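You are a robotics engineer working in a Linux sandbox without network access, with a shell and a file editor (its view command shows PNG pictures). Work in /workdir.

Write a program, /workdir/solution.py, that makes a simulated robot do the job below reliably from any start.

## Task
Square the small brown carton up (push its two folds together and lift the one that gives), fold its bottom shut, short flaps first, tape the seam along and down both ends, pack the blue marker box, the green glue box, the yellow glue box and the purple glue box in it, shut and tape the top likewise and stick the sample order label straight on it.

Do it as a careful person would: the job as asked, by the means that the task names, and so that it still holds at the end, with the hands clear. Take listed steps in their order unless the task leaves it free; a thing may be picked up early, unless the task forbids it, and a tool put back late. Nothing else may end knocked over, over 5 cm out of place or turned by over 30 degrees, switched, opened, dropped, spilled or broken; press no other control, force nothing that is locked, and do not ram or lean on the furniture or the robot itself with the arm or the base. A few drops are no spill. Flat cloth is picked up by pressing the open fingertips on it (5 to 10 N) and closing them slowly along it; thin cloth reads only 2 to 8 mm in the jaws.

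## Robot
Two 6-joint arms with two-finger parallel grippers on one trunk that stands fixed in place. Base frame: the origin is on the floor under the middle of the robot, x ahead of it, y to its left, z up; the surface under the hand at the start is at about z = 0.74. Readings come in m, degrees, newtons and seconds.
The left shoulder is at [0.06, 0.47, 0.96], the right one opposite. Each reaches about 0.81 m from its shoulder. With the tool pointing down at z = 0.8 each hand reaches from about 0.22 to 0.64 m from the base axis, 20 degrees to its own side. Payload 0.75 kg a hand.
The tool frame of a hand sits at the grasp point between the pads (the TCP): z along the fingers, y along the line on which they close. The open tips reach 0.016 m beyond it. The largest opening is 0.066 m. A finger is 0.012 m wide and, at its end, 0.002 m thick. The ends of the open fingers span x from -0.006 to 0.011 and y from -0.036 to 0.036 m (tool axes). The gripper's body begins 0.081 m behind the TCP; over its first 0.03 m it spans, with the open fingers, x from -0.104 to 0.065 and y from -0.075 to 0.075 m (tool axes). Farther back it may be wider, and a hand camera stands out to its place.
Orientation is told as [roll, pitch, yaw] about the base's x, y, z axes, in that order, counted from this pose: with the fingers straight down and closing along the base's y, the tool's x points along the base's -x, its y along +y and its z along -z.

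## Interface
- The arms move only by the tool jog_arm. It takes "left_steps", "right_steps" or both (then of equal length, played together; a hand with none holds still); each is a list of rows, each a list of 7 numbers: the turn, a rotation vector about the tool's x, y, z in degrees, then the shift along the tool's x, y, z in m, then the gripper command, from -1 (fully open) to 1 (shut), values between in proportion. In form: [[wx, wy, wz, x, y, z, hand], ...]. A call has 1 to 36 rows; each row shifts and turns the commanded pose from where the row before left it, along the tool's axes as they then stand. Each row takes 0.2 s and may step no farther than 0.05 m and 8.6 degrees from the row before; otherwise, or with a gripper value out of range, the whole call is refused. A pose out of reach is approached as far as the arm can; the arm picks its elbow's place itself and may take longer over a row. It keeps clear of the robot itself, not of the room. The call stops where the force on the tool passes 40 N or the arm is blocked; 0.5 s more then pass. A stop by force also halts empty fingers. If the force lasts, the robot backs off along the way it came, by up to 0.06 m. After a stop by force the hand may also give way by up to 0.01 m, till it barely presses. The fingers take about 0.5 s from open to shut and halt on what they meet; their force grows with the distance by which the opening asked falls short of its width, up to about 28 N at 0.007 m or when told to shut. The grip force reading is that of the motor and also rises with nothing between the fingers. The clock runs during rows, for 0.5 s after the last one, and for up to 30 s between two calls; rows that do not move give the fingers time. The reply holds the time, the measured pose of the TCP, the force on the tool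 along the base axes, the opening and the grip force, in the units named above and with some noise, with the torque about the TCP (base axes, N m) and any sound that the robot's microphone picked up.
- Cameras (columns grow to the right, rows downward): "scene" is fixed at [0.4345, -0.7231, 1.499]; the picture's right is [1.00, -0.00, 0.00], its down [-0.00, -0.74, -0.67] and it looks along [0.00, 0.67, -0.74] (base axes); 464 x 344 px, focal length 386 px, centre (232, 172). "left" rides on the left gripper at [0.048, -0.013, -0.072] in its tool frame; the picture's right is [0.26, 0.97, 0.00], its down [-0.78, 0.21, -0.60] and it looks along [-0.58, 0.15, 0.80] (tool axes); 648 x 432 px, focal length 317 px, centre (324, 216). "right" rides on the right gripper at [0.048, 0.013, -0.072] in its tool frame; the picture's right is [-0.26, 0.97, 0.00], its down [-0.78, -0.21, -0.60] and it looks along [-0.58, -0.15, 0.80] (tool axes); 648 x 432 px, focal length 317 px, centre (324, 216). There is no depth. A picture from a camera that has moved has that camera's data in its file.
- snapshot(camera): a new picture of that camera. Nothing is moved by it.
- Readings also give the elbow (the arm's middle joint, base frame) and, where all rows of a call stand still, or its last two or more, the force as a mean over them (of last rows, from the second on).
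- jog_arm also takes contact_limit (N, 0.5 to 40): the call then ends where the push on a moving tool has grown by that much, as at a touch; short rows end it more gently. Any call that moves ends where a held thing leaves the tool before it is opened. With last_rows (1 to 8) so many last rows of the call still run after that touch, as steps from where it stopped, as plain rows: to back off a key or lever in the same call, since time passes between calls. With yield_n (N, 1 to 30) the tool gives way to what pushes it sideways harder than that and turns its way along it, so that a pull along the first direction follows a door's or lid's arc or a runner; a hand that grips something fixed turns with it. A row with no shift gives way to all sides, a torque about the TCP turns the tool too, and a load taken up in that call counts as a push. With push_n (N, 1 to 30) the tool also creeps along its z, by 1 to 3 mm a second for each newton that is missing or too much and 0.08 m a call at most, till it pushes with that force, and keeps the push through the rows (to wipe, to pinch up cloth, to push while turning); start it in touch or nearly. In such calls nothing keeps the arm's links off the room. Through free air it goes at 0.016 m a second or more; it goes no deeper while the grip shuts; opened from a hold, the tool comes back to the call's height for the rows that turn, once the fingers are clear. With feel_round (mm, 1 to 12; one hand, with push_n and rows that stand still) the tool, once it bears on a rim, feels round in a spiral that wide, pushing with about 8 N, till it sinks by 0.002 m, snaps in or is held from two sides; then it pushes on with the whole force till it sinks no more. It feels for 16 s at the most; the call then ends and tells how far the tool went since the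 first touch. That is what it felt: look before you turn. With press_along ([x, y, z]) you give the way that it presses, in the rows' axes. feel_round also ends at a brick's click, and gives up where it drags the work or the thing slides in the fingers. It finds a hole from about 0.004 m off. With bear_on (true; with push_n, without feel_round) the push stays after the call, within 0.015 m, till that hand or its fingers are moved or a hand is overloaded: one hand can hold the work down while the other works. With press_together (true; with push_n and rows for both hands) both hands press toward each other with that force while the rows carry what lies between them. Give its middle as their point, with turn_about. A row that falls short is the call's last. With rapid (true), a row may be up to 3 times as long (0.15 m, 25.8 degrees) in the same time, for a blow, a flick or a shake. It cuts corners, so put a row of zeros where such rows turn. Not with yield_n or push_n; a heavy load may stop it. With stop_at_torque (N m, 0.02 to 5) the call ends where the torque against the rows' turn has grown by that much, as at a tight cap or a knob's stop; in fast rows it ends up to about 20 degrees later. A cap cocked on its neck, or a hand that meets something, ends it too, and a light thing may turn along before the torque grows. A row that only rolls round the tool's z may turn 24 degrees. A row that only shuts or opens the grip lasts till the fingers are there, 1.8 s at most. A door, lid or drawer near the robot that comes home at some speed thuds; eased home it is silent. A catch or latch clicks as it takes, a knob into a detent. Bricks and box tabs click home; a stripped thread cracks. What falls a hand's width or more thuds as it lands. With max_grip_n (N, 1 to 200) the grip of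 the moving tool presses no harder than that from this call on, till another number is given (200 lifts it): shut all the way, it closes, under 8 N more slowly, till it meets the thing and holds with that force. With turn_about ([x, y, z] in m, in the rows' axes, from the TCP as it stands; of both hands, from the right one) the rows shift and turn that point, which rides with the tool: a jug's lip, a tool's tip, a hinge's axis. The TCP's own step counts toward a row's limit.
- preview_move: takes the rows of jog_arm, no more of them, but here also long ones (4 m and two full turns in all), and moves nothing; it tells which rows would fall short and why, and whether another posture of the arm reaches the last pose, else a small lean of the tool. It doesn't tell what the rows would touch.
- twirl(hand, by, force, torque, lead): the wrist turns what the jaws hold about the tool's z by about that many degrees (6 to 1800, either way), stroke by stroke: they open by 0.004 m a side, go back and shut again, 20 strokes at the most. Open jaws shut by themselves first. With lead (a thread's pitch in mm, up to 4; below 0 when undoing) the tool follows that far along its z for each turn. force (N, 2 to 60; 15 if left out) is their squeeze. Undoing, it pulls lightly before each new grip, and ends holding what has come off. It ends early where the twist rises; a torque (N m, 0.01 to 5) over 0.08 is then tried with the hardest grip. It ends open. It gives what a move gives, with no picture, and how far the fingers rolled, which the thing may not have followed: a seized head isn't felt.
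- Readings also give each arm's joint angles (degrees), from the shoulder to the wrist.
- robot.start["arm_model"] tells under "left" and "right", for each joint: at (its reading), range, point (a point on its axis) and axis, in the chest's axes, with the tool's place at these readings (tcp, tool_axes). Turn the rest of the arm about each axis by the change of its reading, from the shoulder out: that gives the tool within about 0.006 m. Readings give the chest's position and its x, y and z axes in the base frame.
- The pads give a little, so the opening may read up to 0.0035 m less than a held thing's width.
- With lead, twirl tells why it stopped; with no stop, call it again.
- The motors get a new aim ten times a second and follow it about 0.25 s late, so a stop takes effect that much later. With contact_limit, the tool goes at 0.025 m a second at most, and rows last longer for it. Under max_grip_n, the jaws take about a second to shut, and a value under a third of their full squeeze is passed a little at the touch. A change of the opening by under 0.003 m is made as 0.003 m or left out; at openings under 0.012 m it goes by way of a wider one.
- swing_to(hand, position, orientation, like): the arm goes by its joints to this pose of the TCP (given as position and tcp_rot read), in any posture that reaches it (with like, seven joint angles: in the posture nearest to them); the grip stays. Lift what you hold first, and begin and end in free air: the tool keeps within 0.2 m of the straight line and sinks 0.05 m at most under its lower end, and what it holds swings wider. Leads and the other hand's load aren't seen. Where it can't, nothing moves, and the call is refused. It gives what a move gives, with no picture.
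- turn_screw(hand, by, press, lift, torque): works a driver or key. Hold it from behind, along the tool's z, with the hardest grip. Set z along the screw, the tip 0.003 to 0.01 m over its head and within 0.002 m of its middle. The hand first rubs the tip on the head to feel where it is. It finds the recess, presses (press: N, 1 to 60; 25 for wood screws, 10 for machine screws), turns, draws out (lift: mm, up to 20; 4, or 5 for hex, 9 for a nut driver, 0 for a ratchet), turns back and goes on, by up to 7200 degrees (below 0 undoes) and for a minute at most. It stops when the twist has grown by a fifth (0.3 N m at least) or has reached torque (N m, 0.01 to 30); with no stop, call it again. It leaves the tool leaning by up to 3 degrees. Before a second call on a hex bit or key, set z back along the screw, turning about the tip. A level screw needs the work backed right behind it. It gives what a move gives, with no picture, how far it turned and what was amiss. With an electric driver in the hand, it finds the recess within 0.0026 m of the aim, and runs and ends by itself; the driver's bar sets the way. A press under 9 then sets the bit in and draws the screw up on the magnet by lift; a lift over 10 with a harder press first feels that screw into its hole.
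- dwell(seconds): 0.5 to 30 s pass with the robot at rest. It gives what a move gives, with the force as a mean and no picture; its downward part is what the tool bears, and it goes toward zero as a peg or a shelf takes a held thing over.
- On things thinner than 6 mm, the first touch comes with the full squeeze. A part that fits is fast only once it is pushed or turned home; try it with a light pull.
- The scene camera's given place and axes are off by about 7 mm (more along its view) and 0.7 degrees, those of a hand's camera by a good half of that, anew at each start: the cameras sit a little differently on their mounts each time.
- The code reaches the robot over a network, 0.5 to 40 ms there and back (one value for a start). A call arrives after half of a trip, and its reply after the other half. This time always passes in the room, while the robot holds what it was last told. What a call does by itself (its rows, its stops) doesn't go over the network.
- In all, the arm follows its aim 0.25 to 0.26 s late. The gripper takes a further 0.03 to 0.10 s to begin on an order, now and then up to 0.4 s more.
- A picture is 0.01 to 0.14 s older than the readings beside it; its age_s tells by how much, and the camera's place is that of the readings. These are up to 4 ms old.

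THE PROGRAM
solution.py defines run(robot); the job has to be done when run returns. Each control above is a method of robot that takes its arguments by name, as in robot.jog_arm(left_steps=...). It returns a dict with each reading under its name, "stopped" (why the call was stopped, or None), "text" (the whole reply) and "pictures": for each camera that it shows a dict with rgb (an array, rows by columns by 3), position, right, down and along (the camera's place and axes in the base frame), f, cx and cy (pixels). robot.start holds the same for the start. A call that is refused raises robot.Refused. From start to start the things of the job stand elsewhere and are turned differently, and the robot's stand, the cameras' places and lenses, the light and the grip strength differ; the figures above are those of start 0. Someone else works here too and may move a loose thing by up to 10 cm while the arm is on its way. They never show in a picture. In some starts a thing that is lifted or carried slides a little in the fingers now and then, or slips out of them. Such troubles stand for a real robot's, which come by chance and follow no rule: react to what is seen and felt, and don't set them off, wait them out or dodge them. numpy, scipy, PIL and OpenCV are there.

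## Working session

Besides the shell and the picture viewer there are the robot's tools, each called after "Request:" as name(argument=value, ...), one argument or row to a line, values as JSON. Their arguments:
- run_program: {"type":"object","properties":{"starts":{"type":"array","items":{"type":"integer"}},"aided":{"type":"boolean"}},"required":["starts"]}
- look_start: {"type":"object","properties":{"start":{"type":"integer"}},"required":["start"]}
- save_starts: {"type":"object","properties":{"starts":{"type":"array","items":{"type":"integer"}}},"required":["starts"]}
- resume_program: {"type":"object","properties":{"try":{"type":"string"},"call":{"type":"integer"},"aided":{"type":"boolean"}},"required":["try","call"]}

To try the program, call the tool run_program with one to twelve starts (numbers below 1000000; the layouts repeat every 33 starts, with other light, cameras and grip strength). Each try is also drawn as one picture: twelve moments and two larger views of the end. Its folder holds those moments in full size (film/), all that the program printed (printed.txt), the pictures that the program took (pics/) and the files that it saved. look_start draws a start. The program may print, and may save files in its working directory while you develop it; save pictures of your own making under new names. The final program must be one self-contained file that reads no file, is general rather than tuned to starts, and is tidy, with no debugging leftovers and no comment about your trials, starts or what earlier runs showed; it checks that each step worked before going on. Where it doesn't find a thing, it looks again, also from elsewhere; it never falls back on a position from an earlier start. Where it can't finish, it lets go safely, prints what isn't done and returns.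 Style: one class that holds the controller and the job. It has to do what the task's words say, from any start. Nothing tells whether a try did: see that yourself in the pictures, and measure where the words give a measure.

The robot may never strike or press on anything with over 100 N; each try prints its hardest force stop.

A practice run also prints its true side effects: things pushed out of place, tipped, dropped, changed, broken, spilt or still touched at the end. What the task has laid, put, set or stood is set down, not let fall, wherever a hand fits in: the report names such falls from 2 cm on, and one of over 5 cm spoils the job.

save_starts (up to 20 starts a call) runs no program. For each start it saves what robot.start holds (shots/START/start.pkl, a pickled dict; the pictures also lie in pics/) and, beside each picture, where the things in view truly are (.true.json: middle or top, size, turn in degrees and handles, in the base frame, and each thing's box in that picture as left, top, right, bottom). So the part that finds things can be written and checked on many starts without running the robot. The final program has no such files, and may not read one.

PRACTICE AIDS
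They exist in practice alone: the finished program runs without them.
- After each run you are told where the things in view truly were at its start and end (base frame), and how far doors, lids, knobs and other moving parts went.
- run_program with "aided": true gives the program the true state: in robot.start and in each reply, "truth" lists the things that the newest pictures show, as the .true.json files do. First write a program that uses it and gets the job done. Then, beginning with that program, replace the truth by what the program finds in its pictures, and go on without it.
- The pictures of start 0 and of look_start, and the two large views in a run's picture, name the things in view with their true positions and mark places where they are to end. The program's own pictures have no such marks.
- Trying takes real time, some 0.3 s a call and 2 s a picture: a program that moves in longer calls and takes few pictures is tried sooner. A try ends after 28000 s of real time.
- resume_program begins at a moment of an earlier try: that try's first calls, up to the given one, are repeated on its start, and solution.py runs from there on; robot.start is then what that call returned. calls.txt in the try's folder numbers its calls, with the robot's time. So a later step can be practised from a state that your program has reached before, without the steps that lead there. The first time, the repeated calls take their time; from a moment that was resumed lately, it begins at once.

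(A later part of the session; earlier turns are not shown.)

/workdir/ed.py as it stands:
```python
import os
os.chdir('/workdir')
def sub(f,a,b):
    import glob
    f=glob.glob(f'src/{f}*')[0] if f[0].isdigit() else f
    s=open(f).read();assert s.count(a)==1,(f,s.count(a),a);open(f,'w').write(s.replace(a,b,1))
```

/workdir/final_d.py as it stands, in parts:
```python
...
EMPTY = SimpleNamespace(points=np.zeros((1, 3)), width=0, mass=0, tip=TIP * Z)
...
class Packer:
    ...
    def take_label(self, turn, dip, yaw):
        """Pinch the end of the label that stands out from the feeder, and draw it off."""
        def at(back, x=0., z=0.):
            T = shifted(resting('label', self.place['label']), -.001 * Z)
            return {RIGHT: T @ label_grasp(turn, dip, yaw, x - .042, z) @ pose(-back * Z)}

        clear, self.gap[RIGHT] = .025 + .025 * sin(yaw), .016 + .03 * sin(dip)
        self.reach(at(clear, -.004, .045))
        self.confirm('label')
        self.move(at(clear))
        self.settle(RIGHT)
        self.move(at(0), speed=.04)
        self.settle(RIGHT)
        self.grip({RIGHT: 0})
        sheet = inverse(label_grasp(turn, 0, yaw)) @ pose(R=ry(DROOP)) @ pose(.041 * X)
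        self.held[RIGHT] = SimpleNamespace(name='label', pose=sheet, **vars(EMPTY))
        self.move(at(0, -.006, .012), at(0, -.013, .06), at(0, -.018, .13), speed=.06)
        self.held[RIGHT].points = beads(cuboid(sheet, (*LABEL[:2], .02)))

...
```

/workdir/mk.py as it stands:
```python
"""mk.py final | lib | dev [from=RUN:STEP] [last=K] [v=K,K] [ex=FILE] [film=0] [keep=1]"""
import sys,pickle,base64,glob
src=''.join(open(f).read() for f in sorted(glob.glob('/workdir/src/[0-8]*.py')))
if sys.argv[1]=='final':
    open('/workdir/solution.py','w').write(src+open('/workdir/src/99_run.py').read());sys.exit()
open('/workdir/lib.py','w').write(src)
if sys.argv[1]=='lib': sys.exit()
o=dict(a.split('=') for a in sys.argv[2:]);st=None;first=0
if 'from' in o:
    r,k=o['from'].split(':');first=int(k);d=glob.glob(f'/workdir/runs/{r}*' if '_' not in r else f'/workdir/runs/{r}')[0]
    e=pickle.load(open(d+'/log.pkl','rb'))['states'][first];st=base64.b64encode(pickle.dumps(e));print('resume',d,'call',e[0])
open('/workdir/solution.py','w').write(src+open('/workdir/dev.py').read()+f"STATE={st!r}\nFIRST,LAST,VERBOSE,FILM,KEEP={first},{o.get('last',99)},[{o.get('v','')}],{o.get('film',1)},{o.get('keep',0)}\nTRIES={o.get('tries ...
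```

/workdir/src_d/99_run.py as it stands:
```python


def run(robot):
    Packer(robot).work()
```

```bash
cd /workdir; sed -n 100,260p src/50_carton.py; cat src/60_tape.py
```

```text
        def span():
            return norm(carry(self.tool(LEFT), TIP * Z) - carry(self.tool(RIGHT), (-.006, 0, TIP)))

        def action(late, slide, way):
            nonlocal T, turn, floor
            T, turn, floor, self.gap = start, way, {h: 0. for h in HANDS}, {LEFT: 0, RIGHT: OPEN}
            self.reach({**left(.032, .07), **right(.164, shear, early, .07)})
            self.confirm('carton')
            low = {**left(.032), **right(.164, 2, early)}
            self.move({h: shifted(low[h], .004 * Z) for h in HANDS}, speed=.06)
            self.feel_table()
            floor, table = {h: (self.tool(h) - low[h])[2, 3] + .0005 for h in HANDS}, self.tool(LEFT)[2, 3]
            self.move({**left(.032, .002), **right(.164, shear, early)}, speed=.04)
            for out in .025, .016, .007, -.002:
                floor[LEFT] += max(0, table + .002 - self.tool(LEFT)[2, 3])
                self.move(left(out, .002), speed=.03)
            self.shift({LEFT: (table + .0005 - self.tool(LEFT)[2, 3]) * Z})
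            if shear < 12:
                self.foresee('flat', [*carry(T, (WIDTH - LENGTH) / 2 * X)[:2], heading(T)])
                shut = span()
                for angle, radius in (4.5, .394), (8, .39), (11, .385), (12, .376):
                    self.move(right(radius, angle, early + 2, pivot=-.241), speed=.04)
                    if span() < shut - .005:
                        break
                else:
                    self.move(right(.4, 7, early, pivot=-.241), right(.165, 6, early), right(.19, 4, early), left(.015, .01), speed=.04)
                    self.expect(False, 'the carton does not open')
            marks, foot = [], inverse(T) @ self.target(LEFT)
            for angle in range(max(35, 10 * int(shear / 10) + 15), 96, 10):
                T, up = start @ pose(np.interp(angle, [45, 85], [0, slide]) * X), np.interp(angle, [35, 45], [0, .006 * bool(slide)])
                marks.append({LEFT: T @ shifted(foot, up * Z), **right(.16, angle, np.interp(angle, [35, 95], [30, late]))})
            self.move(*marks, speed=.05)
            self.move(right(.157, 97, late), speed=.03)
            self.move({**left(.03, .01), **right(.157, 99, late)}, left(.1, .08), left(.12, .2), top(98, .04), speed=.1)
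            self.move(top(98), speed=.05)
            self.press({LEFT: -15 * Z})
            self.move({**top(107), **right(.165, 106, late)}, speed=.05)
            self.shift({RIGHT: .06 * T[:3, 0] + .08 * Z})
            self.move(top(118), top(129, -.002), speed=.05, pushes={LEFT: -5 * Z})
            self.call('dwell', seconds=4)
            self.move(top(120), top(110), top(100), top(90), top(90, .05), speed=.08, pushes={LEFT: 0 * Z})
            self.foresee('lying', [*carry(T, -LENGTH / 2 * X)[:2], heading(T)])

        shear, T, turn, floor = self.place['carton'][3], None, None, None
        start = flat_pose(*self.place['carton'][:3]) @ pose(((LENGTH - WIDTH * cos(shear)) / 2 + .018) * X)
        early = (33, 37, 30)[self.tries % 3]
        if shear < 78:
            if self.stance == 'flat' and not self.rehearsal and not self.feasible(self.square):
                self.make_room()
                return self.square()
            self.perform(action, product((28, 36), (0, .03, .06), (90, -90)), touching=['carton', 'table'])
            self.watch('carton')
        return self.expect(self.place['carton'][3] > 78, 'the carton is not square')

    def upend(self):
        """Take the carton by its short bottom flaps and stand it on its top flaps."""
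        def action(up, lean, *end):
            def at(angle, lift=0., back=0.):
                start, share = self.place['carton'], angle / 90
                p = (1 - share) * carry(carton_pose('lying', start), .117 * Z)[:2] + share * np.array(end)
                T = flat_pose(*p, (1 - share) * start[2] - 90 * share, TABLE + .254 * sin(angle) + .0883 * cos(angle) + lift)
                R = pointing(Y, 90 - lean)
                return {h: T @ pose(R=rx(-angle)) @ pose((-.1215 * SIDE[h], 0, up) - back * R[:, 2], R) for h in HANDS}

            self.gap = {h: .04 for h in HANDS}
            self.reach(at(0, back=.07))
            self.confirm('carton')
            self.move(at(0, back=.04))
            self.settle(*HANDS)
            self.move(at(0), speed=.06)
            self.grip({h: 0 for h in HANDS})
            self.move(*(at(angle, .02) for angle in range(0, 91, 15)), speed=.1)
            self.move(at(90), speed=.04)
            self.grip({h: .03 for h in HANDS})
            self.shift({h: .04 * Z - .03 * X for h in HANDS})
            self.foresee('upended', [*end, -90])

        grasps = (0, 27), (0, 32), (.025, 27), (.05, 20), (.04, 27)
        ends = [x for x in (.385, .365, .345, .325) if x > min(.38, self.table[0, 0] + .07)]
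        if self.stance != 'upended':
            self.square()
            self.perform(action, [(*grasp, x, 0) for grasp in grasps for x in ends], touching=['carton'])
            self.watch('carton')
        self.expect(self.stance == 'upended', 'the carton does not stand')

    def crease(self):
        """Fold both short flaps in, pinch them against their walls, and take the carton by them to where it can be shut."""
        def action(*leans):
            def at(x, z, gap=OPEN):
                mark = {}
                for hand, lean in zip(HANDS, leans):
                    point = np.array([SIDE[hand] * (x - .1215 - gap / 2), lean / 400 - .02, z - BOARD])
                    mark[hand] = self.rim() @ tips(point, pointing(Y, lean * np.interp(x, [-.05, .04], [2, 1])))
                return mark

            self.gap = {h: OPEN for h in HANDS}
            self.reach(at(-.05, .1))
            self.confirm('carton')
            bow = [at(.055 * sin(a) - .004 * cos(a), .055 * cos(a) + .004 * sin(a)) for a in (-15, 0, 20, 40, 60, 80, 95)]
            self.move(at(-.05, .06), *bow, at(.05, -.022), speed=.06)
            self.expect(all(self.tool(h)[2, 3] < self.target(h)[2, 3] + .015 for h in HANDS), 'a short flap is not folded in')
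            self.insist(at(.005, -.022, .008), gaps={h: 0 for h in HANDS}, speed=.02, max_grip_n=200)
            self.call('dwell', seconds=3)
            pinched = self.rehearsal or all(.0038 < self.opening(h) < .012 for h in HANDS)
            start, marks = self.place['carton'], []
            for figures in np.linspace(start[:3], goal if pinched else start[:3], 5):
                self.foresee(self.stance, figures, start[4], 100)
                marks.append(at(.005, -.012 if self.stance == 'upended' else -.02, .008))
            self.move(*marks, at(.005, -.02, .008), speed=.08)
            self.insist(at(.052, -.022), gaps={h: OPEN for h in HANDS}, speed=.03)
            self.move(at(.052, .02), at(-.03, .03))
            self.expect(pinched, 'something is in the way of a short flap')

        best = SEALING if self.stance == 'upended' else CLOSING
        goal = best if self.rehearsal else self.site(best, self.fold, self.tape)
        self.perform(action, product((0, 10), (18, 22)), touching=['carton'])
        self.watch('carton')
        self.expect(self.place['carton'][[5, 7]].min() > 50, 'the short flaps do not stay in')

    def insist(self, mark, **options):
        """A move in which the fingers may lose their touch with the work."""
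        for _ in range(4):
            try:
                return self.move(mark, **options)
            except Trouble as trouble:
                if 'left the tool' not in str(trouble):
                    raise
        raise Trouble('the fingers keep losing their hold')

    def fold(self):
        """Fold both long flaps in at once, and hold them down till their creases have taken it."""
        def action(most):
            def at(a, z=0.):
                p = rx(a) @ (0, .002, .062) + (0, .0865, z + .002)
                tilt = np.interp(a, [0, 70], [20, most])
                return {h: self.rim() @ corner(p * (1, SIDE[h], 1), pointing(-SIDE[h] * Y, tilt)) for h in HANDS}

            first, self.gap = min(self.place['carton'][[4, 6]].min(), 0) - 18, {h: OPEN for h in HANDS}
            self.reach(at(first, .05))
            self.confirm('carton')
            self.move(at(first))
            self.move(*(at(a) for a in np.linspace(first, 92, 9)[1:]), speed=.05)
            self.call('dwell', seconds=4)
            self.move(at(75), at(50), at(30), at(30, .04), speed=.08)
            self.foresee(self.stance, self.place['carton'], 52, 100)

        self.perform(action, [(48,), (44,), (40,)], touching=['carton'])
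        self.watch('carton')
        self.expect(self.place['carton'][[4, 6]].min() > 35, 'the long flaps do not stay in')

    def turn_over(self):
        """Clamp the carton by its long walls. The right hand rolls it over, with the left fingertips for a pivot."""
        def action(share):
            def at(angle, lift=0., out=0.):
                z = max(.106 * cos(angle), -.0845 * cos(angle)) + .1233 * abs(sin(angle)) + lift
                T = flat_pose(*(start + angle / 180 * (goal - start)), TABLE + z)
                down, dip = ry(angle) @ -Z, np.interp(angle, [0, 60, 120, 180], [7, 0, 0, -9])
                return {LEFT: T @ tips((.0883 + out) * Y, pointing(-Y, 81)),
                        RIGHT: T @ tips(-(.0883 + out) * Y, frame(Y * cos(dip) + down * sin(dip), -down) @ rz(12))}


    # ---- The tape

    def take_gun(self):
        """Take the gun by its handle, at a slant at which the butt comes to rest on the hand."""
        def action(slant, turn):
            def at(z):
                return {RIGHT: shifted(resting('gun', self.place['gun']) @ gun_grasp(slant, turn), z * Z)}

            self.gap[RIGHT] = .05
            self.reach(at(.07))
            self.confirm('gun', RIGHT)
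            self.move(at(.04))
            self.settle(RIGHT)
            self.confirm('gun', RIGHT)
            self.probe(at(0))
            self.settle(RIGHT)
            self.grip({RIGHT: 0})
            self.expect(abs(self.opening(RIGHT) - .023) < .006, 'the gun is not in the fingers')
            self.hold_gun(inverse(gun_grasp(54)), bulk=False)
            del self.world['gun']
            self.move(at(.08 + .2 * sin(54 - slant)), speed=.05)
            self.hold_gun(self.held[RIGHT].pose)
            self.held[RIGHT].rest = self.gun_rest(self.goal[RIGHT])

        if not self.held[RIGHT]:
            self.perform(action, product(SLANTS, (0, 9, -9)), [RIGHT], ['gun', 'table'])

    def hold_gun(self, T, bulk=True):
        """Note how the gun sits in the hand. On its way up from its place or down to it, its bulk is known to fit."""
        points = np.vstack([beads(solid) for solid in gun_solids(T)]) if bulk else carry(T, [(.02, 0, 0)])
        self.held[RIGHT] = SimpleNamespace(name='gun', pose=T, points=points, width=.024, mass=.4, tip=carry(T, ROLLER))

    def gun_rest(self, q):
        """A posture that has the gun level and high over where the given one has it, and keeps it level on the way between."""
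        arm, T = self.arm[RIGHT], self.held[RIGHT].pose
        low = forward(arm, q) @ T
        places = [flat_pose(*low[:2, 3] + (x, y), heading(low) + turn, 1.04)
                  for x, y, turn in product((-.04, 0, .04), (0, .04), range(-30, 31, 10))]
        rests = postures(arm, np.array(places) @ inverse(T)).reshape(-1, 6)
        rests = rests[(leeway(rests) > 8) & (rests[:, 4] * np.sign(q[4]) > 18) & (self.clearance(RIGHT, rests) > .03)]
        return max(rests, key=lambda p: (forward(arm, np.linspace(p, q, 9)) @ T)[:, 2, 2].min() - norm(p - q) / 1000, default=REST)

    def show_gun(self, yaw):
        """Hold the gun up before both cameras, to see where its roller is. If it sits badly, lay it down to take it anew."""
        T, self.gap[LEFT] = flat_pose(.43, -.15, yaw, 1.08), OPEN
        self.reach({RIGHT: T @ inverse(self.held[RIGHT].pose)})
        self.travel({LEFT: self.vantage(LEFT, carry(T, .05 * X), T[:3, :3] @ (0, .24, .17))})
        firm = self.inspect(RIGHT, HANDS, .008, 2, 2) and inverse(self.held[RIGHT].pose)[2, 3] < .009
        if not (firm or self.rehearsal):
            self.return_gun()
            raise Trouble('the gun sits badly in the hand')

    def return_gun(self):
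        """Lay the gun down where it was at the start."""
        def action(slant, farther, turn):
            figures, grasp = self.home['gun'] + (farther, 0, turn), inverse(self.held[RIGHT].pose)
            low = shifted(resting('gun', figures) @ gun_grasp(slant), max(0, grasp[2, 3] - .003) * Z)
            droop = .2 * sin(max(54, atan(abs(grasp[0, 2]), -grasp[2, 2])) - slant)
            high = shifted(low, (.09 + droop) * Z)
            self.travel({RIGHT: self.gun_rest(postures(self.arm[RIGHT], high)[self.flip[RIGHT]])})
            self.reach({RIGHT: high})
            self.hold_gun(self.held[RIGHT].pose, bulk=False)
            self.move({RIGHT: shifted(low, (.02 + droop) * Z)})
            self.move({RIGHT: low}, speed=.03)
            self.held[RIGHT] = None
            self.note('gun', figures)
            self.require(lambda: not (farther or turn) or self.nearness('gun', ['table']) > .004, 'the gun would touch something')
            self.grip({RIGHT: .05})
            self.shift({RIGHT: .07 * Z})

        if self.held[RIGHT] or self.askew('gun') or norm((self.place['gun'] - self.home['gun']) * [1, 1, .002]) > .042:
            self.take_gun()
            self.park(LEFT)
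            self.perform(action, product(SLANTS, (0, .015, .025), (0, 9, -9)), [RIGHT], ['gun', 'table'])
            self.watch('gun', [RIGHT])

    def stroke(self, lower):
        """Roll the tape up the far end, along the seam and down the near end, while the left hand holds the flaps.
        The lower the handle is at the near end, the less the push twists the gun in the fingers."""
        def gun(x, z, rise, y=0.):
            R = np.column_stack([ry(rise) @ X, ry(rise) @ Z, -Y])
            return {RIGHT: top @ pose((x, y, z) - R @ ROLLER, R) @ inverse(self.held[RIGHT].pose)}

        def over(z, x=-.06, y=0.):
            return {LEFT: top @ tips(np.array([x, y, z]), pointing(X, 30))}

        def beside(z, y=.06):
            return {LEFT: top @ corner(np.array([.04, y, z]), pointing(-Y, 40))}

        top, self.gap[LEFT] = self.rim() @ pose(.002 * Z), OPEN
        along, force = top[:3, 0], min(9 + self.tries, 13)
        self.reach({**over(.15), **gun(.165, -.015, 78)})
        self.confirm('carton')
        self.move(over(.06))
        self.move(over(.004), speed=.05)
        self.press({LEFT: -18 * Z})
        self.foresee(self.stance, self.place['carton'], 90, 100)
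        self.move(gun(.15, -.034, 80), speed=.08)
        self.settle(RIGHT)
        self.heard = ''
        self.move(gun(.135, -.034, 80), speed=.03)
        self.press({RIGHT: 4 * Z - force * along})
        lag = self.follow(RIGHT, -along)
        self.move(gun(.135 - lag, -.004, 76), speed=.03)
        self.move(gun(.135, .012, 74), gun(.131, .022 + lag / 2, 72), speed=.03, pushes={RIGHT: 4 * Z})
        self.listen('rip', 'the tape does not take on the far end')
        self.settle(RIGHT, tolerance=.003)
        self.move(gun(.11 - 1.3 * lag, .022 + lag / 2, 72), speed=.03, pushes={RIGHT: -2 * along})
        self.move(gun(.108 - 1.3 * lag, .012, 72), speed=.02, pushes={RIGHT: -9 * Z - 2 * along})
        self.move(gun(.055, .012, 72), speed=.04)
        self.press({RIGHT: -11 * Z})
        self.move(over(.02, -.075), pushes={LEFT: 0 * Z})
        self.move(over(.04, -.09, .1), beside(.04, .1), beside(.02))
        self.move(beside(.002), speed=.04, pushes={LEFT: -15 * Z})
        self.move(gun(-.06, .012, 60), gun(-.12, .012, 50), speed=.05, pushes={RIGHT: -9 * Z - along})
        self.move(gun(-.143, .01, 45 - .7 * lower), speed=.03, pushes={RIGHT: -2 * along})
        self.settle(RIGHT, tolerance=.003)
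        self.expect('snap' not in self.heard, 'the tape has torn on the seam')
        self.listen('rip', 'the tape does not run along the seam')
        self.move(gun(-.143, -.008, 42 - lower), speed=.03, pushes={RIGHT: -3 * Z})
        for more in 0, 3:
            if not (more and 'rip' in self.heard):
                self.move(gun(-.135, -.01, 40 - lower), speed=.02, pushes={RIGHT: (force + more) * along - 3 * Z})
                self.move(gun(-.135 + self.follow(RIGHT, along), -.03, 38 - lower), speed=.03)
        self.listen('rip', 'the tape does not take on the near end')
        self.move(gun(-.16, -.026, 45 - lower), speed=.04, pushes={RIGHT: 0 * Z})
        self.move(gun(-.175, .01, 55), gun(-.19, .05, 55, -.06), speed=.04)
        for _ in range(2):
            if not self.rehearsal and 'snap' not in self.heard:
                self.shift({RIGHT: .04 * (Z - Y)}, speed=.04)
        self.listen('snap', 'the tape has not come off the gun')
        self.move(beside(.06), pushes={LEFT: 0 * Z})

    def tape(self):
        self.park(LEFT)
        self.take_gun()
        self.park(RIGHT)
        self.perform(self.show_gun, [(20,), (0,), (40,)], [RIGHT])
        self.perform(self.stroke, [(20,), (14,), (8,), (0,)], touching=['carton'])
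        self.watch('carton')
        self.expect(self.place['carton'][[4, 6]].min() > 75, 'the tape does not hold the flaps')
```

```bash
cd /workdir; python3 - <<'E'
from ed import *
sub('70', """        self.held[RIGHT] = SimpleNamespace(name='label', pose=sheet, **vars(EMPTY))
""", """        self.held[RIGHT] = SimpleNamespace(name='label', pose=sheet, **vars(EMPTY))
        self.doubtful = self.doubtful - {'label'}
""")
E
grep -n "doubtful" src/*.py; python3 mk.py final; diff solution.py final_d.py; python3 -m py_compile solution.py && cp solution.py final_e.py
```

```text
src/10_motion.py:39:        self.doubtful, self.alarms, self.failures = set(), set(), Counter()
src/20_plan.py:70:                    self.doubtful = self.doubtful | set(touching)
src/30_see.py:112:            self.doubtful.add(name)
src/40_boxes.py:208:        self.doubtful.add('carton')
src/70_label.py:20:        self.doubtful = self.doubtful - {'label'}
src/80_job.py:32:                self.doubtful.add(held.name)
src/80_job.py:44:        for name in sorted(self.doubtful & set(self.place) & set(self.world), key=lambda name: (not self.askew(name), name)):
src/80_job.py:46:            self.doubtful.remove(name)
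src/80_job.py:52:        self.doubtful, self.alarms, self.failures = set(), set(), Counter()
1857d1856
<         self.doubtful = self.doubtful - {'label'}
```

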